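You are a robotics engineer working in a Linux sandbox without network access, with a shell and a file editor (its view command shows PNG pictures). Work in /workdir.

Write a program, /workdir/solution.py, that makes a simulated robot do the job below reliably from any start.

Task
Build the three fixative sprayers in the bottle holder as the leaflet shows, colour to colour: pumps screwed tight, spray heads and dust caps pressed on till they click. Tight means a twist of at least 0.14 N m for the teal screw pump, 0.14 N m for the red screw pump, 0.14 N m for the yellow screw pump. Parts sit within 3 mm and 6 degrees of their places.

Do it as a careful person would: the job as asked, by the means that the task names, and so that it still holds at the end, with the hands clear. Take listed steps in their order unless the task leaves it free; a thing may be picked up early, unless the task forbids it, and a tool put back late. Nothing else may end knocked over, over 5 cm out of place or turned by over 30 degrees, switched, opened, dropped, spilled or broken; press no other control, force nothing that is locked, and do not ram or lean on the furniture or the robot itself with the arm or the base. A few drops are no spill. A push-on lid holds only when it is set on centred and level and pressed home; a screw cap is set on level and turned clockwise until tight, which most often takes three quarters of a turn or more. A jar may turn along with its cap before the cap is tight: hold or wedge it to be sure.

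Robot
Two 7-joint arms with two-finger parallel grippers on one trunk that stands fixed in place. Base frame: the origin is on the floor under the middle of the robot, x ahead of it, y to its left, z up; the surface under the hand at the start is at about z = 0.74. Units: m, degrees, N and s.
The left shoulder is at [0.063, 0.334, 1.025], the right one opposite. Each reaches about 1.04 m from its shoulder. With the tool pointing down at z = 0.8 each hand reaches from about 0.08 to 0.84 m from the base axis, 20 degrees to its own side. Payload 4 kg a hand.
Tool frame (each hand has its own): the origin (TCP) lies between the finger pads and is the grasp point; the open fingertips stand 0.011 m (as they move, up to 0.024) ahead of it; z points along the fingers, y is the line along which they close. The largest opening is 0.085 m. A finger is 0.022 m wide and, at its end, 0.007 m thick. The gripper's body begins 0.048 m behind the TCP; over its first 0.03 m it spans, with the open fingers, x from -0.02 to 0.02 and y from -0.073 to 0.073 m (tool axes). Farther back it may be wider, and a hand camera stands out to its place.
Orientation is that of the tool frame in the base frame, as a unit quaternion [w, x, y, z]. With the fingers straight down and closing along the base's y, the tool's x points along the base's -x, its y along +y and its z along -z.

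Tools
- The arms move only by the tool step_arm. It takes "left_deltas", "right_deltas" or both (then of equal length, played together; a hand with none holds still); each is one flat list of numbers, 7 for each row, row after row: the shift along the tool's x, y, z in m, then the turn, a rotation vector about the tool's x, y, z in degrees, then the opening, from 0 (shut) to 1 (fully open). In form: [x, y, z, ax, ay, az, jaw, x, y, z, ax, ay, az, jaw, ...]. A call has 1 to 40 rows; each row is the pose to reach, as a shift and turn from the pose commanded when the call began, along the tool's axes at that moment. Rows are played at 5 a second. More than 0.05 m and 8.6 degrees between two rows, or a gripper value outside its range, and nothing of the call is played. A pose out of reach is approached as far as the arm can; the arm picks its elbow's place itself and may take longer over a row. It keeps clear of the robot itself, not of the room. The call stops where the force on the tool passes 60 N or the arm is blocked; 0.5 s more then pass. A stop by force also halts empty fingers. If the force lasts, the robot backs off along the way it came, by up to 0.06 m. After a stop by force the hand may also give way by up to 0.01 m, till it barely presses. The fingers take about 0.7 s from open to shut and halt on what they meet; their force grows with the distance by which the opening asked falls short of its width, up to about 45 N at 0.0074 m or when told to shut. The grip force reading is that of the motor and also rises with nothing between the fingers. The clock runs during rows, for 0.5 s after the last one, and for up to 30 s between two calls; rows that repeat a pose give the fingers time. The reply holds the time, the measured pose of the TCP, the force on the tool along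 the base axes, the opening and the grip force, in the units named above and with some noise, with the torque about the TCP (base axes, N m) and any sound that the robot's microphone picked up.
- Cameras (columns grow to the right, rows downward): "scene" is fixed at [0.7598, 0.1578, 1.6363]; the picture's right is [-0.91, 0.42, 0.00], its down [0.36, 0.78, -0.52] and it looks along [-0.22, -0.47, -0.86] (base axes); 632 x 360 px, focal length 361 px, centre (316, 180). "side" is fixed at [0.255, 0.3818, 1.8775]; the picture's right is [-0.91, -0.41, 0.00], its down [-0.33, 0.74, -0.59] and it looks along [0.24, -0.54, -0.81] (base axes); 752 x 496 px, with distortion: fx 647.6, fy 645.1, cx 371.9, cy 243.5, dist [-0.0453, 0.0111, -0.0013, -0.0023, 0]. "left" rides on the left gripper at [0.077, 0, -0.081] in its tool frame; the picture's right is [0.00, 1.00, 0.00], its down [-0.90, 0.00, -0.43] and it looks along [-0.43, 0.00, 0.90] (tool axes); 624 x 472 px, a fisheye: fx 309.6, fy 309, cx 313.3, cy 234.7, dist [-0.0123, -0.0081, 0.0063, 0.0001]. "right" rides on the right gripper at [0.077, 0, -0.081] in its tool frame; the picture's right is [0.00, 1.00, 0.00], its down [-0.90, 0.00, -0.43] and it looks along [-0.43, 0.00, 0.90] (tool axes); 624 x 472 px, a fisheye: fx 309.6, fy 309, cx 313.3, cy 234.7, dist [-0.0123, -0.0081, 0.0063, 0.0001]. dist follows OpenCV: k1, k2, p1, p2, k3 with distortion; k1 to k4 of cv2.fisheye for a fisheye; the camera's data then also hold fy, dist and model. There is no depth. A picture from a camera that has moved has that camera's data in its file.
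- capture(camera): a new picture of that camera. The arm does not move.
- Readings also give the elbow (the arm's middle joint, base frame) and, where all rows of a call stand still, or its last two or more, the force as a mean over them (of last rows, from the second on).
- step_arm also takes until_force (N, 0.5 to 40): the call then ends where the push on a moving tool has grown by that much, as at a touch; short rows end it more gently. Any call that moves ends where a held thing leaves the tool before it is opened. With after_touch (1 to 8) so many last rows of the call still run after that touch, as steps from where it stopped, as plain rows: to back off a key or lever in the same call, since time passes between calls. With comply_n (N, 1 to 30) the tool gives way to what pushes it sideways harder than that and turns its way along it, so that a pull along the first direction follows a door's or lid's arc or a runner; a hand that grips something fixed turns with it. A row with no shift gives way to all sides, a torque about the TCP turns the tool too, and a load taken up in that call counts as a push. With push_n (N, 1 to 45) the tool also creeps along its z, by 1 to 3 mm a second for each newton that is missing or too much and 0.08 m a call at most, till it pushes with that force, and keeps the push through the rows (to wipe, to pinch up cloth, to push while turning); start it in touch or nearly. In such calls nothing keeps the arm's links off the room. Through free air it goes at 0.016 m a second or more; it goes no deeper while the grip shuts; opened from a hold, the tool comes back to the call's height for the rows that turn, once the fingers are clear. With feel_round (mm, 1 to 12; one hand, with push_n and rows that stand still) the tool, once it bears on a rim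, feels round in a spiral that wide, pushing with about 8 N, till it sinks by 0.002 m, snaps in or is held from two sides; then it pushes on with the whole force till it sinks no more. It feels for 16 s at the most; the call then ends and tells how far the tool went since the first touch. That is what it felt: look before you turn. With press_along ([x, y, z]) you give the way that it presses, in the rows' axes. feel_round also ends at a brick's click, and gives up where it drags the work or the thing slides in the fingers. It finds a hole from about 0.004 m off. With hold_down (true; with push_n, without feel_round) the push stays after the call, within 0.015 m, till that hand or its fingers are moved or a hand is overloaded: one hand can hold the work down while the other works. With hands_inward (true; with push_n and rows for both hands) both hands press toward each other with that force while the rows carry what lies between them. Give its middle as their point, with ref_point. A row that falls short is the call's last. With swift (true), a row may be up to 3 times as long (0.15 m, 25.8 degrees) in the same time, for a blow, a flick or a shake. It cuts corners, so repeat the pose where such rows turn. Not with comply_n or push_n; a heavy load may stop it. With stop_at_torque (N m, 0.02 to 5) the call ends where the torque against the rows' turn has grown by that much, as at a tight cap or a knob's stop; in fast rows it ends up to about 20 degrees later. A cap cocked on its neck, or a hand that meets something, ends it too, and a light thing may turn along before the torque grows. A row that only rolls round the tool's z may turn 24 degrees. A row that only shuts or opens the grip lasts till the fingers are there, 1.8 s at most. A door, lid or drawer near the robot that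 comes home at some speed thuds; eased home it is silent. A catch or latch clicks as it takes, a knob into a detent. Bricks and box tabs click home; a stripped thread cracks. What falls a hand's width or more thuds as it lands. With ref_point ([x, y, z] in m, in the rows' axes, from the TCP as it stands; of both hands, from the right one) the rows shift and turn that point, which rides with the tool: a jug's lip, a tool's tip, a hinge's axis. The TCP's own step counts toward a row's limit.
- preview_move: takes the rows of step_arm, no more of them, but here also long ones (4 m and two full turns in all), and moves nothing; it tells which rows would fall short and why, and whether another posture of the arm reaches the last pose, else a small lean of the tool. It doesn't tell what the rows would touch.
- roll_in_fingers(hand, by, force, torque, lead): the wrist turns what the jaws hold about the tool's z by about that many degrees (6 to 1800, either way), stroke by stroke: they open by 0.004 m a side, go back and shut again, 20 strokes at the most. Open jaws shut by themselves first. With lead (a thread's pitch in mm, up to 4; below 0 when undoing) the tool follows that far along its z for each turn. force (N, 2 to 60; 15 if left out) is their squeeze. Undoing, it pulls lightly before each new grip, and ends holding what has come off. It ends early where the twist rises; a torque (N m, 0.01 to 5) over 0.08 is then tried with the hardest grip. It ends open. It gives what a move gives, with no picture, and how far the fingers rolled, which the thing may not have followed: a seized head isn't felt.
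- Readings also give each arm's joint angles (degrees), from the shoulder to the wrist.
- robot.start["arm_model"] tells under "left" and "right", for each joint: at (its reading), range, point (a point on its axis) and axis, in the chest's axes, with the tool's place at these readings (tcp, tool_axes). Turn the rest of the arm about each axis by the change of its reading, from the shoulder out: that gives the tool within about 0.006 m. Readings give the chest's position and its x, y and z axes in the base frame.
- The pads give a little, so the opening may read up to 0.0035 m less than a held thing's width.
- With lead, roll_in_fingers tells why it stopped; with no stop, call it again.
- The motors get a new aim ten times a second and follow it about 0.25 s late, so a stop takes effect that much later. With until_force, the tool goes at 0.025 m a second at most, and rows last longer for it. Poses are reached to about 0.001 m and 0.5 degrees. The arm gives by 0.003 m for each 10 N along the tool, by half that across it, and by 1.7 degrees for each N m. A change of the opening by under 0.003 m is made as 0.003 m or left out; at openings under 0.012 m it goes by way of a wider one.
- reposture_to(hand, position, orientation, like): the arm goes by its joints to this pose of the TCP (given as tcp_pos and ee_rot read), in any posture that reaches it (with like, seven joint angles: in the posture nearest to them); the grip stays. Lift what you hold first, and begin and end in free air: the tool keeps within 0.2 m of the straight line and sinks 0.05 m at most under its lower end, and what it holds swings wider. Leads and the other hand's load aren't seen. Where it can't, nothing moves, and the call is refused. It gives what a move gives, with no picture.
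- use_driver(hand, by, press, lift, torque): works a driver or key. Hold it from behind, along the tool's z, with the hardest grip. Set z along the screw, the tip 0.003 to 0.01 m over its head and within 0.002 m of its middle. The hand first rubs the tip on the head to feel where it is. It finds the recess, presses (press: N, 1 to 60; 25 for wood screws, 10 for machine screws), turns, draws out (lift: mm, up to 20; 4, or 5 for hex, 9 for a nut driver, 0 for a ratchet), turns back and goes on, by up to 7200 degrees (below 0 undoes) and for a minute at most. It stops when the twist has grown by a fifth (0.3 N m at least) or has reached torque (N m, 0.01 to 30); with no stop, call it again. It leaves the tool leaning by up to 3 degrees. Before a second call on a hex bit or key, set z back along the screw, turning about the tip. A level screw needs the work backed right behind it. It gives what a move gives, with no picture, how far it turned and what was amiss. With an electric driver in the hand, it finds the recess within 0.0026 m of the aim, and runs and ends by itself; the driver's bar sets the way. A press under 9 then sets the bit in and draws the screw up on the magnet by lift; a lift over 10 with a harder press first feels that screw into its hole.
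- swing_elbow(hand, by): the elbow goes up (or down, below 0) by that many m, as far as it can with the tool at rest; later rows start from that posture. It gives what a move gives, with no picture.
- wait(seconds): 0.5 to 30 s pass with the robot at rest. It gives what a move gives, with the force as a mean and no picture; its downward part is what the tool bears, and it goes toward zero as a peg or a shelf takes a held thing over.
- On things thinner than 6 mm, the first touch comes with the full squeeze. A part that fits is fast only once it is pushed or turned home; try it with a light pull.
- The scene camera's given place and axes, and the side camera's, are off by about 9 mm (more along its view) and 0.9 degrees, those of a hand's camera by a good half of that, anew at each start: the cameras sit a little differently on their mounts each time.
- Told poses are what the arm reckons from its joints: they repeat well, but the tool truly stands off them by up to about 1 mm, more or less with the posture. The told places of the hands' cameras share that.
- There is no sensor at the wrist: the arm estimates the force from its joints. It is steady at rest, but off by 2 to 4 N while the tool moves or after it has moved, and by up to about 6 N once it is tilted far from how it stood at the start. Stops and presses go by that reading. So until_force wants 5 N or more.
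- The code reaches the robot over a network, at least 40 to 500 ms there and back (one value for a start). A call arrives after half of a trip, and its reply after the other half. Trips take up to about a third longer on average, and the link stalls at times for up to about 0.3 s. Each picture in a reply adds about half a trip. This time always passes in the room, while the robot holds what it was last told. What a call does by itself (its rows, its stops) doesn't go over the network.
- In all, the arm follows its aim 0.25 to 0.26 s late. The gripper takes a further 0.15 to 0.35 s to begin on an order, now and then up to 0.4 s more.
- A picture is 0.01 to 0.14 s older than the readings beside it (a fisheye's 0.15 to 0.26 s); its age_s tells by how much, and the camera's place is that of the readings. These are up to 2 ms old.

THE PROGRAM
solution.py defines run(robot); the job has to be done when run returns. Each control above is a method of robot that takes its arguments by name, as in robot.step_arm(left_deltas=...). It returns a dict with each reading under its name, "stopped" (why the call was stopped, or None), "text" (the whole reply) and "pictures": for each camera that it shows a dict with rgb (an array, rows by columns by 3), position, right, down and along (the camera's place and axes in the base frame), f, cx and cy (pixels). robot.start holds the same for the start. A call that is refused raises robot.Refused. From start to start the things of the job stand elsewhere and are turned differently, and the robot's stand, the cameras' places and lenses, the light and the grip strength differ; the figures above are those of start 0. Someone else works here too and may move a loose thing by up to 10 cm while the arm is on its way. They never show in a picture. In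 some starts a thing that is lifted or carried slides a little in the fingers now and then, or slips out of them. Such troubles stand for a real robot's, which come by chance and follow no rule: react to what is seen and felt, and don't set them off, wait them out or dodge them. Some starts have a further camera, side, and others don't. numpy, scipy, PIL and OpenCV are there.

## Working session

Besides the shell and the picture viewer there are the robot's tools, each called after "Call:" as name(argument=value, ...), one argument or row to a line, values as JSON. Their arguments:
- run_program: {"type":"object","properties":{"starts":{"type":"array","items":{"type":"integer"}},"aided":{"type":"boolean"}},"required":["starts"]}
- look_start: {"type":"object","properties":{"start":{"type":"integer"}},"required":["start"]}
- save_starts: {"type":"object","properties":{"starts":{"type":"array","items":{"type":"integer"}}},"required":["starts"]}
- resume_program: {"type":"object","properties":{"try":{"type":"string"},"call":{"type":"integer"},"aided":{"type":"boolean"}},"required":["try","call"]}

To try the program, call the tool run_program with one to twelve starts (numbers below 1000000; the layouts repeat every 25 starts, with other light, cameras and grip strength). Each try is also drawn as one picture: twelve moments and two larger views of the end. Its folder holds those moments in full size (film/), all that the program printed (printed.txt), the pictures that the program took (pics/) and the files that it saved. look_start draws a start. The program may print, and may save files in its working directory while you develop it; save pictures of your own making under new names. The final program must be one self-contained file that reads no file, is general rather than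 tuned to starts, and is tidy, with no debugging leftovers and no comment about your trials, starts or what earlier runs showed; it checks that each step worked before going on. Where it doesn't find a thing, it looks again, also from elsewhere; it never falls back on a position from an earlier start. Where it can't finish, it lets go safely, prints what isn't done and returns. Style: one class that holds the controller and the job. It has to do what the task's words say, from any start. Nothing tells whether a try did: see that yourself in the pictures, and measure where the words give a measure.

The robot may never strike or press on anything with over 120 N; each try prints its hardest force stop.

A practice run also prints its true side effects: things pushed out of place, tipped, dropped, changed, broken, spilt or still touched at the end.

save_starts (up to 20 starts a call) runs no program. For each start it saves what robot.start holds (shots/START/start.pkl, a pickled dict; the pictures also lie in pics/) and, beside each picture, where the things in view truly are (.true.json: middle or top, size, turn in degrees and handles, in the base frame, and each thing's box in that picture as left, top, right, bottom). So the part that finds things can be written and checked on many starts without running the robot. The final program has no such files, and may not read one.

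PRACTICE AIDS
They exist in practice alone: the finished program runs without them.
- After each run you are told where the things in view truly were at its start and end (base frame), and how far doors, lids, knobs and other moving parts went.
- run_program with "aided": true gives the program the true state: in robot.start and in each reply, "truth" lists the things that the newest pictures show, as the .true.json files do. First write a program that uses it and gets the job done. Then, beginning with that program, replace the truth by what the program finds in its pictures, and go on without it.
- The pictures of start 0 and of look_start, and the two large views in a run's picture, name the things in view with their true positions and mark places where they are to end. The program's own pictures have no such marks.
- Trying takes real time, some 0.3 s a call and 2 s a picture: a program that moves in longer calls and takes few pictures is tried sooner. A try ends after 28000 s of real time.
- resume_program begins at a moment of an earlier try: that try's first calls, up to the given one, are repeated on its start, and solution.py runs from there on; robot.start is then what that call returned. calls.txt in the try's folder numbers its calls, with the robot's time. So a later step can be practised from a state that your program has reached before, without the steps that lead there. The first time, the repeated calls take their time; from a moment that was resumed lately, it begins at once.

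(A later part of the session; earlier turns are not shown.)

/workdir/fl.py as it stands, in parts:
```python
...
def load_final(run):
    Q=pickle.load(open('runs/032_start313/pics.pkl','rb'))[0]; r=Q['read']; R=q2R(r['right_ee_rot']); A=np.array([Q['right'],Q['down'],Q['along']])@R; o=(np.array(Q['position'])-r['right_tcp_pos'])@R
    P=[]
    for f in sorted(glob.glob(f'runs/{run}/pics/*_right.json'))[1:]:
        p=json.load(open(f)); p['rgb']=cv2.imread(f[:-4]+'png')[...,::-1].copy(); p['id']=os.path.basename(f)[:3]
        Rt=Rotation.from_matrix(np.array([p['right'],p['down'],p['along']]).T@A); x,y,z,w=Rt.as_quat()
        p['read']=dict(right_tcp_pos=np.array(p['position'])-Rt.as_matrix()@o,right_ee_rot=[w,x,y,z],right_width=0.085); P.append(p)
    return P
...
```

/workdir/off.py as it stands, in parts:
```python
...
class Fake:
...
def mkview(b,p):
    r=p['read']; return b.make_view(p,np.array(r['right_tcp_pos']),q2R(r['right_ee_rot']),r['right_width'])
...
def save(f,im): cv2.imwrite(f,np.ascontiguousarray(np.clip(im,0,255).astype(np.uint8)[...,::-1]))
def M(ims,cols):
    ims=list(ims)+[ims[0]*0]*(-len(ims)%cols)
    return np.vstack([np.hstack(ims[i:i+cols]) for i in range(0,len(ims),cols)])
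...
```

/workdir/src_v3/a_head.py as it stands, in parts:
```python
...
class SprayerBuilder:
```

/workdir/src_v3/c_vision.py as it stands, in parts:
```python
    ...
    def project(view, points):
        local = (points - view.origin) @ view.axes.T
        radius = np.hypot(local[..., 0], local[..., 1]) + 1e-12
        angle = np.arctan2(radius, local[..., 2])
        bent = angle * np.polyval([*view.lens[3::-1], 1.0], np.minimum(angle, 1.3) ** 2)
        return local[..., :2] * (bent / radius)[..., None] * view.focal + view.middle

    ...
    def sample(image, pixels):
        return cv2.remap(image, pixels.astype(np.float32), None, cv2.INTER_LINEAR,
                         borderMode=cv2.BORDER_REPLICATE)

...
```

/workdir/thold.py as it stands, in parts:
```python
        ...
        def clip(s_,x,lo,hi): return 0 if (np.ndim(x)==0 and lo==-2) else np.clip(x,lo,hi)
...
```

Call:
run_program(
  starts=[408,409,410,411,412,413,414,415,416,417,418,419],
)

```text
start 408: the program ran to its end; ended at 1110 s after 548 calls; force stops 0; side effects: none; picture: runs/035_start408/film.png
truly, at the start (base frame, m): small teal bottle middle [0.731, -0.093, 0.796], turned -139.0 degrees; small red bottle middle [0.734, -0.378, 0.796], turned 108.0 degrees; small yellow bottle middle [0.664, -0.312, 0.796], turned -119.0 degrees; teal screw pump middle [0.561, -0.518, 0.753], turned -29.0 degrees; teal spray head middle [0.486, -0.397, 0.748], turned 174.0 degrees; teal dust cap middle [0.73, -0.456, 0.754], turned 153.0 degrees; red screw pump middle [0.67, -0.648, 0.753], turned -129.0 degrees; red spray head middle [0.527, -0.273, 0.748], turned 84.0 degrees; red dust cap middle [0.383, -0.597, 0.754], turned -175.0 degrees; yellow screw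 pump middle [0.707, -0.433, 0.753], turned -160.0 degrees; yellow spray head middle [0.507, -0.226, 0.748], turned 170.0 degrees; yellow dust cap middle [0.712, -0.51, 0.754], turned -65.0 degrees; red hand rest stick middle [0.634, 0.071, 0.758], turned 0.0 degrees; dust trough middle [0.634, 0.128, 0.763], turned 0.0 degrees; grey batten rest middle [0.635, 0.16, 0.749], turned -90.0 degrees; top rail middle [0.634, 0.188, 0.759], turned 0.0 degrees
truly, at the end (base frame, m): small teal bottle middle [0.599, -0.255, 0.804], turned 81.0 degrees; small red bottle middle [0.599, -0.339, 0.804], turned 49.0 degrees; small yellow bottle middle [0.6, -0.426, 0.804], turned 126.0 degrees; teal screw pump middle [0.599, -0.255, 0.823], turned 27.0 degrees; teal spray head middle [0.6, -0.255, 0.881], turned -142.0 degrees; teal dust cap middle [0.599, -0.255, 0.878], turned 138.0 degrees; red screw pump middle [0.599, -0.339, 0.823], turned 110.0 degrees; red spray head middle [0.599, -0.339, 0.88], turned -80.0 degrees; red dust cap middle [0.599, -0.339, 0.878], turned -137.0 degrees; yellow screw pump middle [0.6, -0.426, 0.823], turned 125.0 degrees; yellow spray head middle [0.6, -0.426, 0.88], turned 135.0 degrees; yellow dust cap middle [0.6, -0.426, 0.878], turned -42.0 degrees; easel base middle [0.61, 0.45, 0.755], turned -90.0 degrees; ledge rail middle [0.634, 0.245, 0.766], turned 0.0 degrees; pump stand middle [0.629, -0.608, 0.786], turned 0.0 degrees; top rail middle [0.634, 0.188, 0.759], turned 0.0 degrees
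The teal bottle slipped out of the fingers.
The teal pump is tight at 0.27 N m.
The red pump is tight at 0.36 N m.
The yellow pump is tight at 0.36 N m.
All three sprayers are built.

start 409: the program ran to its end; ended at 1244 s after 621 calls; force stops 0; side effects: none; picture: runs/035_start409/film.png
truly, at the start (base frame, m): small teal bottle middle [0.722, -0.112, 0.796], turned 175.0 degrees; small red bottle middle [0.75, 0.012, 0.796], turned 119.0 degrees; small yellow bottle middle [0.585, -0.198, 0.796], turned -150.0 degrees; teal screw pump middle [0.773, -0.311, 0.753], turned 34.0 degrees; teal spray head middle [0.669, -0.473, 0.748], turned -33.0 degrees; teal dust cap middle [0.733, -0.21, 0.754], turned 24.0 degrees; red screw pump middle [0.715, -0.267, 0.753], turned 0.0 degrees; red spray head middle [0.485, -0.252, 0.748], turned 145.0 degrees; red dust cap middle [0.772, -0.433, 0.754], turned 17.0 degrees; yellow screw pump middle [0.682, -0.652, 0.753], turned -74.0 degrees; yellow spray head middle [0.674, -0.071, 0.748], turned 42.0 degrees; yellow dust cap middle [0.74, -0.485, 0.754], turned 109.0 degrees; pump stand middle [0.68, -0.558, 0.786], turned 0.0 degrees; red hand rest stick middle [0.684, 0.121, 0.758], turned 0.0 degrees
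truly, at the end (base frame, m): small teal bottle middle [0.65, -0.204, 0.804], turned 171.0 degrees; small red bottle middle [0.649, -0.289, 0.804], turned 21.0 degrees; small yellow bottle middle [0.65, -0.375, 0.804], turned 78.0 degrees; teal screw pump middle [0.65, -0.204, 0.823], turned 161.0 degrees; teal spray head middle [0.65, -0.204, 0.88], turned 32.0 degrees; teal dust cap middle [0.65, -0.204, 0.878], turned 9.0 degrees; red screw pump middle [0.649, -0.289, 0.823], turned -172.0 degrees; red spray head middle [0.649, -0.289, 0.88], turned -157.0 degrees; red dust cap middle [0.649, -0.289, 0.878], turned 12.0 degrees; yellow screw pump middle [0.65, -0.375, 0.823], turned 153.0 degrees; yellow spray head middle [0.65, -0.375, 0.88], turned 21.0 degrees; yellow dust cap middle [0.65, -0.375, 0.878], turned -167.0 degrees; pump stand middle [0.68, -0.558, 0.786], turned 0.0 degrees; ledge rail middle [0.684, 0.295, 0.766], turned 0.0 degrees; easel base middle [0.659, 0.5, 0.755], turned -90.0 degrees; top rail middle [0.684, 0.238, 0.759], turned 0.0 degrees
The teal pump did not go in and is set down for a new grip.
The teal pump is tight at 0.46 N m.
The red pump is tight at 0.34 N m.
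The yellow pump is tight at 0.42 N m.
All three sprayers are built.

start 410: the program ran to its end; ended at 930 s after 467 calls; force stops 0; side effects: none; picture: runs/035_start410/film.png
truly, at the start (base frame, m): small teal bottle middle [0.734, -0.167, 0.796], turned -27.0 degrees; small red bottle middle [0.612, -0.16, 0.796], turned 164.0 degrees; small yellow bottle middle [0.53, -0.332, 0.796], turned -142.0 degrees; teal screw pump middle [0.492, -0.516, 0.753], turned 36.0 degrees; teal spray head middle [0.668, -0.375, 0.748], turned -7.0 degrees; teal dust cap middle [0.736, -0.267, 0.754], turned -41.0 degrees; red screw pump middle [0.726, -0.498, 0.753], turned 18.0 degrees; red spray head middle [0.369, -0.19, 0.748], turned 136.0 degrees; red dust cap middle [0.664, -0.743, 0.754], turned 161.0 degrees; yellow screw pump middle [0.709, -0.337, 0.753], turned -179.0 degrees; yellow spray head middle [0.511, -0.022, 0.748], turned -5.0 degrees; yellow dust cap middle [0.648, -0.568, 0.754], turned -4.0 degrees; red hand rest stick middle [0.634, 0.021, 0.758], turned 0.0 degrees; pump stand middle [0.63, -0.658, 0.786], turned 0.0 degrees; dust trough middle [0.634, 0.078, 0.763], turned 0.0 degrees; grey batten rest middle [0.634, 0.11, 0.749], turned -90.0 degrees
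truly, at the end (base frame, m): small teal bottle middle [0.599, -0.304, 0.804], turned -100.0 degrees; small red bottle middle [0.599, -0.391, 0.804], turned 34.0 degrees; small yellow bottle middle [0.599, -0.475, 0.804], turned 107.0 degrees; teal screw pump middle [0.599, -0.304, 0.823], turned 44.0 degrees; teal spray head middle [0.599, -0.304, 0.88], turned 9.0 degrees; teal dust cap middle [0.599, -0.304, 0.878], turned -55.0 degrees; red screw pump middle [0.599, -0.391, 0.823], turned 177.0 degrees; red spray head middle [0.599, -0.391, 0.88], turned 113.0 degrees; red dust cap middle [0.599, -0.391, 0.878], turned -133.0 degrees; yellow screw pump middle [0.599, -0.475, 0.823], turned 156.0 degrees; yellow spray head middle [0.599, -0.475, 0.881], turned -110.0 degrees; yellow dust cap middle [0.599, -0.475, 0.878], turned 32.0 degrees; easel base middle [0.609, 0.4, 0.755], turned -90.0 degrees; ledge rail middle [0.634, 0.195, 0.766], turned 0.0 degrees; top rail middle [0.634, 0.138, 0.759], turned 0.0 degrees
The teal pump is tight at 0.50 N m.
The red pump is tight at 0.41 N m.
The yellow pump is tight at 0.30 N m.
All three sprayers are built.

start 411: the program ran to its end; ended at 1165 s after 581 calls; force stops 0; side effects: none; picture: runs/035_start411/film.png
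truly, at the start (base frame, m): small teal bottle middle [0.524, -0.171, 0.796], turned 80.0 degrees; small red bottle middle [0.769, -0.17, 0.796], turned -2.0 degrees; small yellow bottle middle [0.746, 0.017, 0.796], turned -86.0 degrees; teal screw pump middle [0.555, -0.684, 0.753], turned -135.0 degrees; teal spray head middle [0.722, -0.183, 0.748], turned -27.0 degrees; teal dust cap middle [0.772, -0.361, 0.754], turned -44.0 degrees; red screw pump middle [0.568, -0.406, 0.753], turned 149.0 degrees; red spray head middle [0.834, -0.038, 0.748], turned 19.0 degrees; red dust cap middle [0.757, -0.46, 0.754], turned -19.0 degrees; yellow screw pump middle [0.615, -0.646, 0.753], turned -180.0 degrees; yellow spray head middle [0.727, -0.053, 0.748], turned 1.0 degrees; yellow dust cap middle [0.584, -0.109, 0.754], turned -140.0 degrees; pump stand middle [0.58, -0.591, 0.786], turned 22.0 degrees; easel base middle [0.66, 0.5, 0.755], turned -90.0 degrees; ledge rail middle [0.684, 0.295, 0.766], turned 0.0 degrees; top rail middle [0.684, 0.238, 0.759], turned 0.0 degrees
truly, at the end (base frame, m): small teal bottle middle [0.649, -0.205, 0.804], turned 80.0 degrees; small red bottle middle [0.649, -0.29, 0.804], turned 6.0 degrees; small yellow bottle middle [0.649, -0.375, 0.804], turned -92.0 degrees; teal screw pump middle [0.649, -0.205, 0.823], turned 173.0 degrees; teal spray head middle [0.649, -0.205, 0.88], turned 1.0 degrees; teal dust cap middle [0.649, -0.205, 0.878], turned -29.0 degrees; red screw pump middle [0.649, -0.29, 0.823], turned -84.0 degrees; red spray head middle [0.648, -0.29, 0.88], turned 142.0 degrees; red dust cap middle [0.649, -0.29, 0.878], turned -12.0 degrees; yellow screw pump middle [0.649, -0.375, 0.823], turned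 -118.0 degrees; yellow spray head middle [0.649, -0.375, 0.88], turned -22.0 degrees; yellow dust cap middle [0.649, -0.375, 0.878], turned -163.0 degrees; pump stand middle [0.58, -0.591, 0.786], turned 22.0 degrees; ledge rail middle [0.684, 0.295, 0.766], turned 0.0 degrees; easel base middle [0.66, 0.5, 0.755], turned -90.0 degrees; top rail middle [0.684, 0.238, 0.759], turned 0.0 degrees
The teal pump is tight at 0.34 N m.
The red pump is tight at 0.34 N m.
The yellow pump is tight at 0.38 N m.
All three sprayers are built.

start 412: the program ran to its end; ended at 1030 s after 518 calls; force stops 0; side effects: none; picture: runs/035_start412/film.png
truly, at the start (base frame, m): small teal bottle middle [0.493, -0.087, 0.796], turned -94.0 degrees; small red bottle middle [0.616, -0.048, 0.796], turned -122.0 degrees; small yellow bottle middle [0.818, 0.038, 0.796], turned 107.0 degrees; teal screw pump middle [0.64, -0.595, 0.753], turned 71.0 degrees; teal spray head middle [0.426, -0.3, 0.748], turned 61.0 degrees; teal dust cap middle [0.652, -0.385, 0.754], turned 81.0 degrees; red screw pump middle [0.742, -0.31, 0.757], turned -150.0 degrees; red spray head middle [0.684, -0.237, 0.748], turned 42.0 degrees; red dust cap middle [0.743, -0.405, 0.754], turned -169.0 degrees; yellow screw pump middle [0.515, -0.588, 0.753], turned 59.0 degrees; yellow spray head middle [0.614, -0.111, 0.748], turned 31.0 degrees; yellow dust cap middle [0.475, -0.424, 0.754], turned 59.0 degrees; pump stand middle [0.614, -0.529, 0.786], turned 20.0 degrees; red hand rest stick middle [0.634, 0.121, 0.758], turned 0.0 degrees
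truly, at the end (base frame, m): small teal bottle middle [0.599, -0.206, 0.804], turned 165.0 degrees; small red bottle middle [0.599, -0.29, 0.804], turned -113.0 degrees; small yellow bottle middle [0.6, -0.375, 0.804], turned 140.0 degrees; teal screw pump middle [0.599, -0.206, 0.823], turned 63.0 degrees; teal spray head middle [0.6, -0.205, 0.88], turned 88.0 degrees; teal dust cap middle [0.599, -0.206, 0.878], turned 21.0 degrees; red screw pump middle [0.599, -0.29, 0.823], turned 134.0 degrees; red spray head middle [0.599, -0.29, 0.88], turned 22.0 degrees; red dust cap middle [0.599, -0.29, 0.878], turned -163.0 degrees; yellow screw pump middle [0.6, -0.375, 0.823], turned -100.0 degrees; yellow spray head middle [0.6, -0.375, 0.88], turned -29.0 degrees; yellow dust cap middle [0.6, -0.375, 0.878], turned 74.0 degrees; pump stand middle [0.614, -0.529, 0.786], turned 20.0 degrees; ledge rail middle [0.634, 0.295, 0.766], turned 0.0 degrees; easel base middle [0.61, 0.5, 0.755], turned -90.0 degrees; top rail middle [0.634, 0.238, 0.759], turned 0.0 degrees
The teal pump is tight at 0.42 N m.
The red pump is tight at 0.31 N m.
The yellow pump is tight at 0.26 N m.
All three sprayers are built.

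start 413: the program ran to its end; ended at 1041 s after 520 calls; force stops 0; side effects: none; picture: runs/035_start413/film.png
truly, at the start (base frame, m): small teal bottle middle [0.521, -0.178, 0.796], turned -158.0 degrees; small red bottle middle [0.545, -0.249, 0.796], turned -39.0 degrees; small yellow bottle middle [0.498, -0.321, 0.796], turned -77.0 degrees; teal screw pump middle [0.788, -0.555, 0.753], turned -58.0 degrees; teal spray head middle [0.545, -0.019, 0.748], turned -126.0 degrees; teal dust cap middle [0.746, -0.247, 0.754], turned -178.0 degrees; red screw pump middle [0.545, -0.587, 0.753], turned -166.0 degrees; red spray head middle [0.734, -0.114, 0.748], turned 42.0 degrees; red dust cap middle [0.572, -0.332, 0.754], turned -159.0 degrees; yellow screw pump middle [0.529, -0.468, 0.753], turned -113.0 degrees; yellow spray head middle [0.685, -0.035, 0.748], turned 53.0 degrees; yellow dust cap middle [0.778, -0.293, 0.754], turned -27.0 degrees; pump stand middle [0.68, -0.608, 0.786], turned 0.0 degrees; red hand rest stick middle [0.684, 0.071, 0.758], turned 0.0 degrees; dust trough middle [0.684, 0.128, 0.763], turned 0.0 degrees; grey batten rest middle [0.684, 0.16, 0.749], turned -90.0 degrees
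truly, at the end (base frame, m): small teal bottle middle [0.65, -0.255, 0.804], turned 132.0 degrees; small red bottle middle [0.649, -0.34, 0.804], turned -159.0 degrees; small yellow bottle middle [0.65, -0.424, 0.804], turned -97.0 degrees; teal screw pump middle [0.65, -0.255, 0.823], turned 69.0 degrees; teal spray head middle [0.65, -0.255, 0.88], turned -157.0 degrees; teal dust cap middle [0.65, -0.255, 0.878], turned -148.0 degrees; red screw pump middle [0.649, -0.34, 0.823], turned 180.0 degrees; red spray head middle [0.649, -0.34, 0.88], turned 27.0 degrees; red dust cap middle [0.649, -0.34, 0.878], turned 167.0 degrees; yellow screw pump middle [0.65, -0.424, 0.823], turned -100.0 degrees; yellow spray head middle [0.65, -0.424, 0.88], turned 16.0 degrees; yellow dust cap middle [0.65, -0.424, 0.878], turned -42.0 degrees; easel base middle [0.659, 0.45, 0.755], turned -90.0 degrees; ledge rail middle [0.684, 0.245, 0.766], turned 0.0 degrees; pump stand middle [0.68, -0.608, 0.786], turned 0.0 degrees
The teal pump is tight at 0.40 N m.
The red pump is tight at 0.40 N m.
The yellow pump is tight at 0.24 N m.
All three sprayers are built.

start 414: the program ran to its end; ended at 1342 s after 615 calls; force stops 0; side effects: none; picture: runs/035_start414/film.png
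truly, at the start (base frame, m): small teal bottle middle [0.836, -0.119, 0.796], turned 170.0 degrees; small red bottle middle [0.597, -0.077, 0.796], turned -126.0 degrees; small yellow bottle middle [0.497, -0.285, 0.796], turned 143.0 degrees; teal screw pump middle [0.516, -0.418, 0.753], turned -33.0 degrees; teal spray head middle [0.502, -0.094, 0.748], turned 113.0 degrees; teal dust cap middle [0.692, -0.477, 0.754], turned 136.0 degrees; red screw pump middle [0.663, -0.221, 0.753], turned -14.0 degrees; red spray head middle [0.519, -0.175, 0.748], turned -172.0 degrees; red dust cap middle [0.502, -0.513, 0.754], turned -30.0 degrees; yellow screw pump middle [0.468, -0.394, 0.753], turned 111.0 degrees; yellow spray head middle [0.734, -0.182, 0.748], turned 49.0 degrees; yellow dust cap middle [0.704, -0.355, 0.754], turned -123.0 degrees; pump stand middle [0.63, -0.558, 0.786], turned 0.0 degrees; red hand rest stick middle [0.634, 0.121, 0.758], turned 0.0 degrees; dust trough middle [0.634, 0.178, 0.763], turned 0.0 degrees
truly, at the end (base frame, m): small teal bottle middle [0.599, -0.204, 0.804], turned -133.0 degrees; small red bottle middle [0.599, -0.289, 0.804], turned -21.0 degrees; small yellow bottle middle [0.6, -0.374, 0.804], turned 111.0 degrees; teal screw pump middle [0.599, -0.204, 0.823], turned 72.0 degrees; teal spray head middle [0.599, -0.204, 0.88], turned 96.0 degrees; teal dust cap middle [0.599, -0.204, 0.878], turned -143.0 degrees; red screw pump middle [0.599, -0.289, 0.823], turned 8.0 degrees; red spray head middle [0.599, -0.289, 0.88], turned 165.0 degrees; red dust cap middle [0.599, -0.289, 0.878], turned -8.0 degrees; yellow screw pump middle [0.6, -0.374, 0.823], turned -110.0 degrees; yellow spray head middle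 [0.6, -0.374, 0.88], turned -156.0 degrees; yellow dust cap middle [0.6, -0.374, 0.878], turned -123.0 degrees; ledge rail middle [0.634, 0.295, 0.766], turned 0.0 degrees; pump stand middle [0.63, -0.558, 0.786], turned 0.0 degrees; easel base middle [0.609, 0.5, 0.755], turned -90.0 degrees; top rail middle [0.634, 0.238, 0.759], turned 0.0 degrees
The teal pump is tight at 0.41 N m.
The red pump is tight at 0.30 N m.
The yellow pump is tight at 0.23 N m.
The yellow head slipped out of the fingers.
The yellow head did not go in and is set down for a new grip.
All three sprayers are built.

start 415: the program ran to its end; ended at 1220 s after 594 calls; force stops 0; side effects: none; picture: runs/035_start415/film.png
truly, at the start (base frame, m): small teal bottle middle [0.718, -0.292, 0.796], turned 172.0 degrees; small red bottle middle [0.7, 0.007, 0.796], turned 89.0 degrees; small yellow bottle middle [0.716, -0.176, 0.796], turned -132.0 degrees; teal screw pump middle [0.523, -0.436, 0.753], turned 142.0 degrees; teal spray head middle [0.583, -0.134, 0.748], turned 129.0 degrees; teal dust cap middle [0.591, -0.705, 0.754], turned 22.0 degrees; red screw pump middle [0.748, -0.434, 0.754], turned 55.0 degrees; red spray head middle [0.501, -0.354, 0.748], turned -109.0 degrees; red dust cap middle [0.805, -0.606, 0.754], turned -59.0 degrees; yellow screw pump middle [0.478, -0.549, 0.753], turned -65.0 degrees; yellow spray head middle [0.736, -0.103, 0.748], turned -43.0 degrees; yellow dust cap middle [0.483, -0.313, 0.754], turned -102.0 degrees; red hand rest stick middle [0.634, 0.071, 0.758], turned 0.0 degrees; pump stand middle [0.63, -0.608, 0.786], turned 0.0 degrees; dust trough middle [0.634, 0.128, 0.763], turned 0.0 degrees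; grey batten rest middle [0.634, 0.16, 0.749], turned -90.0 degrees
truly, at the end (base frame, m): small teal bottle middle [0.6, -0.254, 0.804], turned 109.0 degrees; small red bottle middle [0.599, -0.34, 0.804], turned -31.0 degrees; small yellow bottle middle [0.599, -0.425, 0.804], turned -164.0 degrees; teal screw pump middle [0.6, -0.254, 0.823], turned 76.0 degrees; teal spray head middle [0.601, -0.254, 0.88], turned 125.0 degrees; teal dust cap middle [0.6, -0.254, 0.878], turned 76.0 degrees; red screw pump middle [0.599, -0.34, 0.823], turned 98.0 degrees; red spray head middle [0.599, -0.34, 0.88], turned 26.0 degrees; red dust cap middle [0.599, -0.34, 0.878], turned -50.0 degrees; yellow screw pump middle [0.599, -0.425, 0.823], turned -110.0 degrees; yellow spray head middle [0.599, -0.425, 0.88], turned -82.0 degrees; yellow dust cap middle [0.599, -0.425, 0.878], turned -124.0 degrees; easel base middle [0.609, 0.45, 0.755], turned -90.0 degrees; ledge rail middle [0.634, 0.245, 0.766], turned 0.0 degrees; pump stand middle [0.63, -0.608, 0.786], turned 0.0 degrees; top rail middle [0.634, 0.188, 0.759], turned 0.0 degrees
The teal bottle slipped out of the fingers.
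The teal pump is tight at 0.32 N m.
The red pump is tight at 0.35 N m.
The yellow pump is tight at 0.38 N m.
The red head slipped out of the fingers.
All three sprayers are built.

start 416: the program ran to its end; ended at 1359 s after 586 calls; force stops 0; side effects: none; picture: runs/035_start416/film.png
truly, at the start (base frame, m): small teal bottle middle [0.666, -0.113, 0.796], turned -18.0 degrees; small red bottle middle [0.379, -0.257, 0.796], turned -82.0 degrees; small yellow bottle middle [0.462, -0.417, 0.796], turned 82.0 degrees; teal screw pump middle [0.449, -0.739, 0.753], turned -20.0 degrees; teal spray head middle [0.487, -0.174, 0.748], turned -28.0 degrees; teal dust cap middle [0.712, -0.192, 0.754], turned 157.0 degrees; red screw pump middle [0.738, -0.199, 0.753], turned -46.0 degrees; red spray head middle [0.479, -0.114, 0.748], turned 20.0 degrees; red dust cap middle [0.678, -0.499, 0.754], turned 105.0 degrees; yellow screw pump middle [0.566, -0.482, 0.754], turned 45.0 degrees; yellow spray head middle [0.525, -0.309, 0.748], turned 103.0 degrees; yellow dust cap middle [0.48, -0.293, 0.754], turned 50.0 degrees; pump stand middle [0.521, -0.632, 0.786], turned 6.0 degrees; red hand rest stick middle [0.634, 0.071, 0.758], turned 0.0 degrees; dust trough middle [0.634, 0.128, 0.763], turned 0.0 degrees
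truly, at the end (base frame, m): small teal bottle middle [0.599, -0.255, 0.804], turned -20.0 degrees; small red bottle middle [0.6, -0.341, 0.804], turned 141.0 degrees; small yellow bottle middle [0.6, -0.426, 0.804], turned -6.0 degrees; teal screw pump middle [0.599, -0.255, 0.823], turned 154.0 degrees; teal spray head middle [0.599, -0.255, 0.88], turned -36.0 degrees; teal dust cap middle [0.599, -0.255, 0.878], turned 157.0 degrees; red screw pump middle [0.6, -0.341, 0.823], turned 54.0 degrees; red spray head middle [0.6, -0.341, 0.88], turned -11.0 degrees; red dust cap middle [0.6, -0.341, 0.878], turned 129.0 degrees; yellow screw pump middle [0.6, -0.426, 0.823], turned -17.0 degrees; yellow spray head middle [0.6, -0.426, 0.88], turned -77.0 degrees; yellow dust cap middle [0.6, -0.426, 0.878], turned 34.0 degrees; easel base middle [0.61, 0.45, 0.755], turned -90.0 degrees; ledge rail middle [0.634, 0.245, 0.766], turned 0.0 degrees; pump stand middle [0.521, -0.632, 0.786], turned 6.0 degrees; top rail middle [0.634, 0.188, 0.759], turned 0.0 degrees
The red bottle did not go in and is set down for a new grip.
The teal pump is tight at 0.23 N m.
The red pump is tight at 0.34 N m.
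The yellow pump slipped out of the fingers.
The yellow pump is tight at 0.41 N m.
All three sprayers are built.

start 417: the program ran to its end; ended at 1066 s after 538 calls; force stops 0; side effects: none; picture: runs/035_start417/film.png
truly, at the start (base frame, m): small teal bottle middle [0.494, -0.347, 0.796], turned -3.0 degrees; small red bottle middle [0.771, -0.419, 0.796], turned -80.0 degrees; small yellow bottle middle [0.589, -0.338, 0.796], turned 158.0 degrees; teal screw pump middle [0.682, -0.537, 0.753], turned -11.0 degrees; teal spray head middle [0.587, -0.475, 0.748], turned -134.0 degrees; teal dust cap middle [0.424, -0.485, 0.754], turned 30.0 degrees; red screw pump middle [0.642, -0.652, 0.753], turned 133.0 degrees; red spray head middle [0.677, 0.056, 0.748], turned 82.0 degrees; red dust cap middle [0.577, -0.218, 0.754], turned -2.0 degrees; yellow screw pump middle [0.728, -0.645, 0.759], turned -87.0 degrees; yellow spray head middle [0.756, -0.216, 0.748], turned 120.0 degrees; yellow dust cap middle [0.551, -0.418, 0.754], turned 123.0 degrees; red hand rest stick middle [0.684, 0.121, 0.758], turned 0.0 degrees
truly, at the end (base frame, m): small teal bottle middle [0.649, -0.205, 0.804], turned 18.0 degrees; small red bottle middle [0.65, -0.29, 0.804], turned -145.0 degrees; small yellow bottle middle [0.649, -0.375, 0.804], turned 137.0 degrees; teal screw pump middle [0.649, -0.205, 0.823], turned 163.0 degrees; teal spray head middle [0.649, -0.205, 0.88], turned -99.0 degrees; teal dust cap middle [0.649, -0.205, 0.878], turned 66.0 degrees; red screw pump middle [0.65, -0.29, 0.823], turned 179.0 degrees; red spray head middle [0.651, -0.29, 0.88], turned 53.0 degrees; red dust cap middle [0.65, -0.29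, 0.878], turned -106.0 degrees; yellow screw pump middle [0.649, -0.375, 0.823], turned -112.0 degrees; yellow spray head middle [0.649, -0.375, 0.88], turned 99.0 degrees; yellow dust cap middle [0.649, -0.375, 0.878], turned 131.0 degrees; ledge rail middle [0.684, 0.295, 0.766], turned 0.0 degrees; easel base middle [0.659, 0.5, 0.755], turned -90.0 degrees; top rail middle [0.684, 0.238, 0.759], turned 0.0 degrees; pump stand middle [0.723, -0.586, 0.786], turned -22.0 degrees
The teal pump is tight at 0.26 N m.
The red pump is tight at 0.24 N m.
The yellow pump is tight at 0.29 N m.
All three sprayers are built.

start 418: the program ran to its end; ended at 1287 s after 611 calls; force stops 0; side effects: easel stick was pushed out of place; picture: runs/035_start418/film.png
truly, at the start (base frame, m): small teal bottle middle [0.707, -0.28, 0.796], turned -141.0 degrees; small red bottle middle [0.546, -0.116, 0.796], turned 28.0 degrees; small yellow bottle middle [0.567, -0.026, 0.796], turned -58.0 degrees; teal screw pump middle [0.719, -0.41, 0.753], turned 143.0 degrees; teal spray head middle [0.708, -0.193, 0.748], turned -36.0 degrees; teal dust cap middle [0.774, -0.633, 0.754], turned 80.0 degrees; red screw pump middle [0.542, -0.632, 0.753], turned 109.0 degrees; red spray head middle [0.663, -0.428, 0.748], turned -23.0 degrees; red dust cap middle [0.482, -0.287, 0.754], turned 122.0 degrees; yellow screw pump middle [0.464, -0.607, 0.753], turned -160.0 degrees; yellow spray head middle [0.649, -0.067, 0.748], turned -21.0 degrees; yellow dust cap middle [0.5, -0.43, 0.754], turned -65.0 degrees; red hand rest stick middle [0.634, 0.071, 0.758], turned 0.0 degrees; dust trough middle [0.634, 0.128, 0.763], turned 0.0 degrees; pump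 stand middle [0.607, -0.56, 0.786], turned -1.0 degrees; grey batten rest middle [0.634, 0.16, 0.749], turned -90.0 degrees
truly, at the end (base frame, m): small teal bottle middle [0.599, -0.255, 0.804], turned -124.0 degrees; small red bottle middle [0.599, -0.34, 0.804], turned -96.0 degrees; small yellow bottle middle [0.6, -0.424, 0.804], turned -164.0 degrees; teal screw pump middle [0.599, -0.255, 0.823], turned 164.0 degrees; teal spray head middle [0.599, -0.255, 0.88], turned -29.0 degrees; teal dust cap middle [0.599, -0.255, 0.878], turned 117.0 degrees; red screw pump middle [0.599, -0.34, 0.823], turned 155.0 degrees; red spray head middle [0.599, -0.34, 0.881], turned -82.0 degrees; red dust cap middle [0.599, -0.34, 0.878], turned 131.0 degrees; yellow screw pump middle [0.6, -0.424, 0.823], turned 148.0 degrees; yellow spray head middle [0.6, -0.424, 0.88], turned -37.0 degrees; yellow dust cap middle [0.6, -0.424, 0.878], turned -54.0 degrees; pump stand middle [0.607, -0.56, 0.786], turned -1.0 degrees; easel base middle [0.609, 0.45, 0.755], turned -90.0 degrees; ledge rail middle [0.634, 0.245, 0.766], turned 0.0 degrees; top rail middle [0.634, 0.188, 0.759], turned 0.0 degrees
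The teal bottle did not go in and is set down for a new grip.
The red bottle slipped out of the fingers.
The yellow bottle slipped out of the fingers.
The teal pump is tight at 0.27 N m.
The red pump is tight at 0.53 N m.
The yellow pump is tight at 0.39 N m.
All three sprayers are built.

start 419: the program ran to its end; ended at 1075 s after 524 calls; force stops 0; side effects: none; picture: runs/035_start419/film.png
truly, at the start (base frame, m): small teal bottle middle [0.468, -0.172, 0.796], turned -142.0 degrees; small red bottle middle [0.749, -0.002, 0.796], turned -92.0 degrees; small yellow bottle middle [0.726, -0.195, 0.796], turned -7.0 degrees; teal screw pump middle [0.664, -0.349, 0.753], turned -6.0 degrees; teal spray head middle [0.721, -0.472, 0.748], turned 151.0 degrees; teal dust cap middle [0.654, -0.221, 0.754], turned -97.0 degrees; red screw pump middle [0.507, -0.617, 0.759], turned 47.0 degrees; red spray head middle [0.497, -0.25, 0.748], turned -47.0 degrees; red dust cap middle [0.726, -0.389, 0.754], turned 5.0 degrees; yellow screw pump middle [0.562, -0.459, 0.753], turned -102.0 degrees; yellow spray head middle [0.709, -0.267, 0.748], turned 174.0 degrees; yellow dust cap middle [0.423, -0.328, 0.754], turned 77.0 degrees; pump stand middle [0.498, -0.563, 0.786], turned 6.0 degrees; red hand rest stick middle [0.634, 0.121, 0.758], turned 0.0 degrees; dust trough middle [0.634, 0.178, 0.763], turned 0.0 degrees; grey batten rest middle [0.635, 0.21, 0.749], turned -90.0 degrees
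truly, at the end (base frame, m): small teal bottle middle [0.599, -0.204, 0.804], turned 94.0 degrees; small red bottle middle [0.599, -0.29, 0.804], turned -177.0 degrees; small yellow bottle middle [0.6, -0.376, 0.804], turned -73.0 degrees; teal screw pump middle [0.599, -0.204, 0.823], turned 64.0 degrees; teal spray head middle [0.599, -0.204, 0.88], turned -179.0 degrees; teal dust cap middle [0.599, -0.204, 0.878], turned -59.0 degrees; red screw pump middle [0.599, -0.29, 0.823], turned -160.0 degrees; red spray head middle [0.599, -0.29, 0.88], turned -102.0 degrees; red dust cap middle [0.599, -0.29, 0.878], turned 12.0 degrees; yellow screw pump middle [0.6, -0.376, 0.823], turned 167.0 degrees; yellow spray head middle [0.6, -0.376, 0.88], turned 102.0 degrees; yellow dust cap middle [0.6, -0.376, 0.878], turned 76.0 degrees; pump stand middle [0.498, -0.563, 0.786], turned 6.0 degrees; ledge rail middle [0.634, 0.295, 0.766], turned 0.0 degrees; easel base middle [0.61, 0.5, 0.755], turned -90.0 degrees; top rail middle [0.634, 0.238, 0.759], turned 0.0 degrees
The teal pump is tight at 0.27 N m.
The red pump is tight at 0.34 N m.
The yellow pump is tight at 0.34 N m.
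All three sprayers are built.
```

View /workdir/runs/035_start418/film.png

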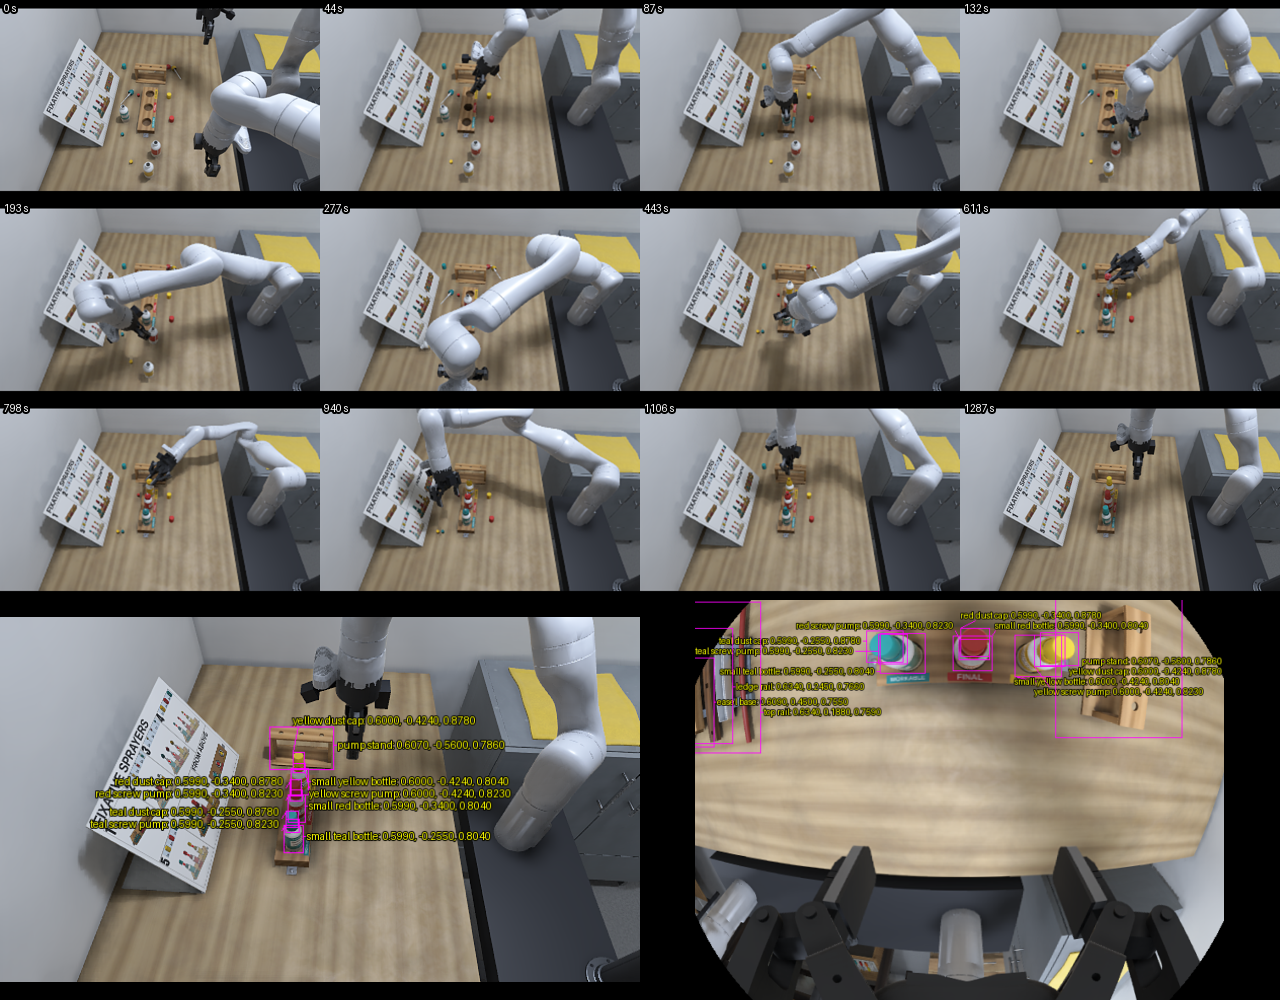

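```bash
cd /workdir && ls runs/035_start418 runs/035_start418/film; ls runs/035_start418/pics | grep -c png; sed -n 1,6p runs/035_start418/calls.txt | cut -c1-250; cat runs/035_start418/printed.txt
```

```text
runs/035_start418:
calls.txt
film
film.png
pics
printed.txt
solution.py

runs/035_start418/film:
00_0s.png
01_44s.png
02_87s.png
03_132s.png
04_193s.png
05_277s.png
06_443s.png
07_611s.png
08_798s.png
09_940s.png
10_1106s.png
11_1287s.png
90
1 3.2 s step_arm
2 7.1 s step_arm
3 7.2 s capture
4 10.2 s step_arm
5 10.4 s capture
6 13.3 s step_arm
The teal bottle did not go in and is set down for a new grip.
The red bottle slipped out of the fingers.
The yellow bottle slipped out of the fingers.
The teal pump is tight at 0.27 N m.
The red pump is tight at 0.53 N m.
The yellow pump is tight at 0.39 N m.
All three sprayers are built.
```

```bash
cd /workdir && grep capture runs/035_start418/calls.txt | awk '{print NR": "$1" "$2}' | sed -n 22,48p | tr '\n' ';'; python3 - <<'E'
import glob,cv2,numpy as np,json
F=sorted(glob.glob('runs/035_start418/pics/*_right.png'))
print(len(F),F[:3])
ims=[]
for i in range(28,43):
    im=cv2.resize(cv2.imread(F[i]),None,fx=.62,fy=.62,interpolation=cv2.INTER_AREA); cv2.putText(im,str(i),(3,18),0,.7,(0,255,255),2); ims.append(im)
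cv2.imwrite('m1.png',np.vstack([np.hstack(ims[i:i+5]) for i in (0,5,10)]))
E
```

```text
22: 78 157.1;23: 86 174.5;24: 88 178.8;25: 90 183.1;26: 92 188.8;27: 94 193.3;28: 96 203.5;29: 98 207.0;30: 100 212.2;31: 102 217.7;32: 109 232.5;33: 115 246.9;34: 117 252.2;35: 124 268.5;36: 126 272.8;37: 128 277.1;38: 130 282.8;39: 132 287.4;40: 135 301.6;41: 137 305.4;42: 139 310.5;43: 141 315.4;44: 153 346.8;45: 155 351.4;46: 157 356.3;47: 160 365.0;48: 167 382.9;87 ['runs/035_start418/pics/000_right.png', 'runs/035_start418/pics/004_right.png', 'runs/035_start418/pics/006_right.png']
```

View /workdir/m1.png

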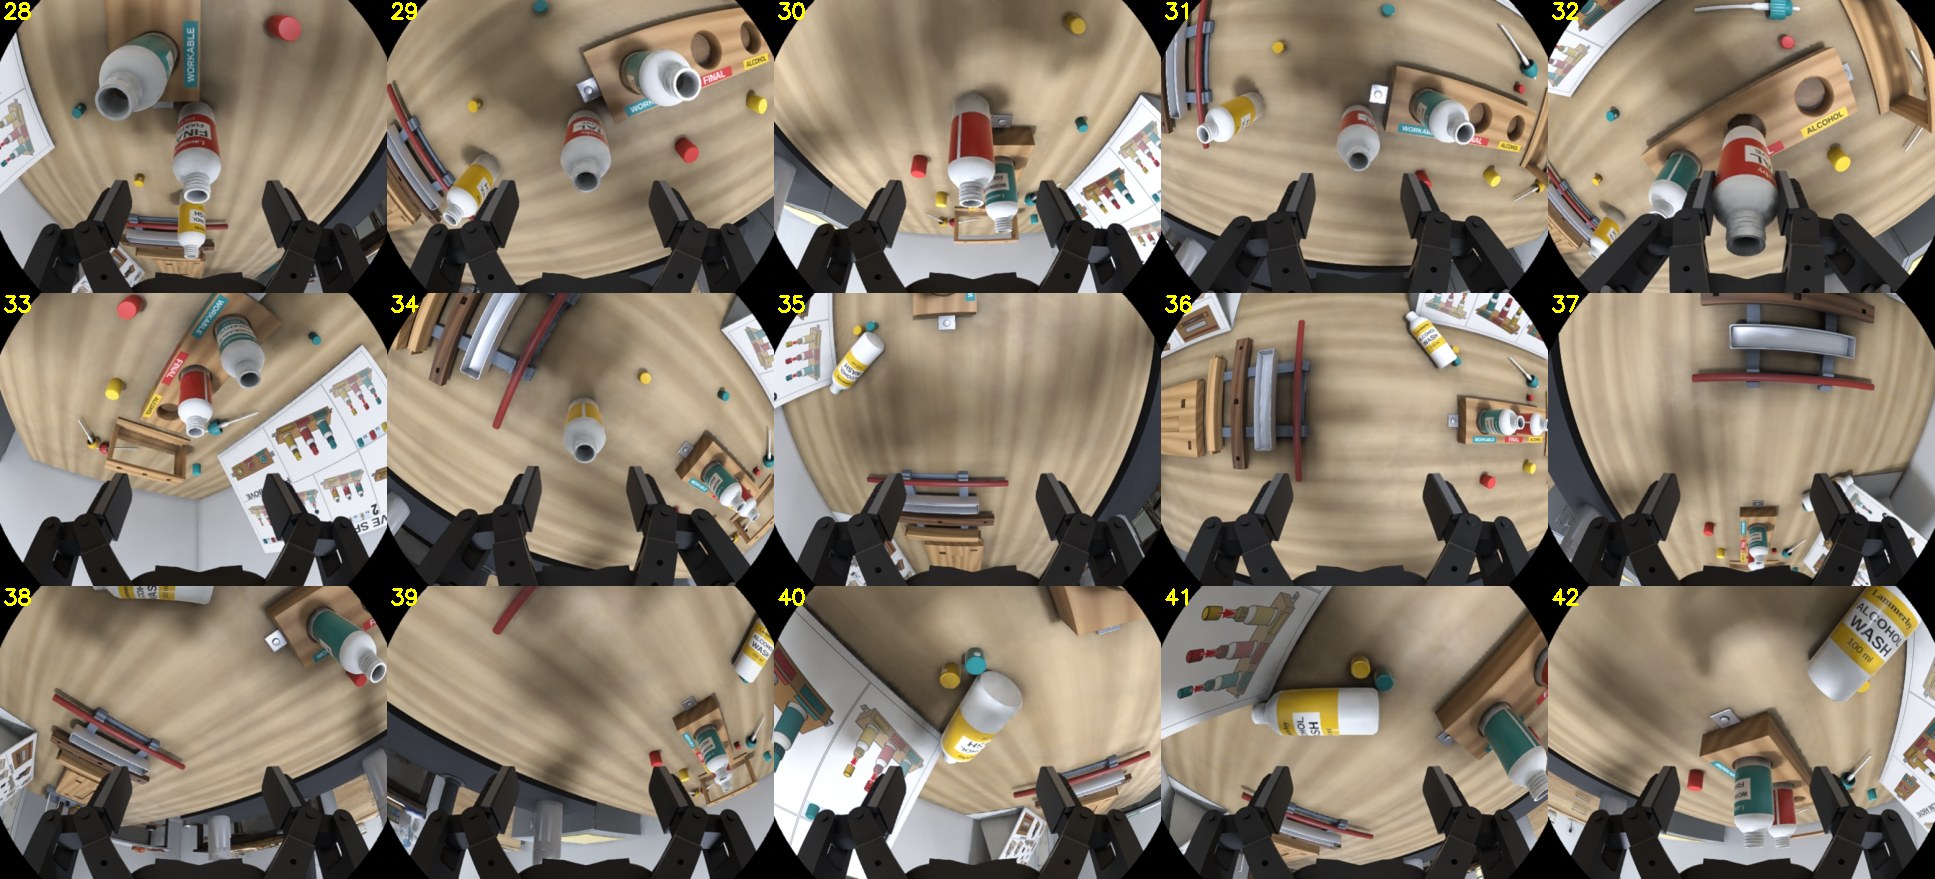

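```bash
cd /workdir && cat > t16.py <<'E'
from fl import *
P=load_final('035_start418'); b=SprayerBuilder(Fake(418)); mkview(b,P[0])
def top(i):
    v=mkview(b,P[i]); g=np.dstack(np.mgrid[0.85:0.42:-0.0008,0.26:-0.06:-0.0008]); pts=np.dstack([g,np.full(g.shape[:2],0.76)])
    im=b.sample(v.rgb,b.project(v,pts)).clip(0,255).astype(np.uint8).copy(); cv2.putText(im,f'{i+1}',(3,20),0,.7,(255,255,0),2)
    for y in (0.071,): c=int((0.26-y)/0.0008); im[::6,c]=(0,255,0)
    r=int((0.85-0.634)/0.0008); im[r,::6]=(0,255,0)
    return im
save('m1.png',M([top(i) for i in (3,8,30,33,34,35,36,37)],4))
E
python3 t16.py; sed -n 116,124p runs/035_start418/calls.txt
```

```text
116 252.1 s step_arm
117 252.2 s capture
118 256.2 s step_arm
119 257.4 s step_arm
120 259.3 s step_arm
121 260.7 s step_arm
122 263.1 s step_arm
123 268.4 s step_arm
124 268.5 s capture
```

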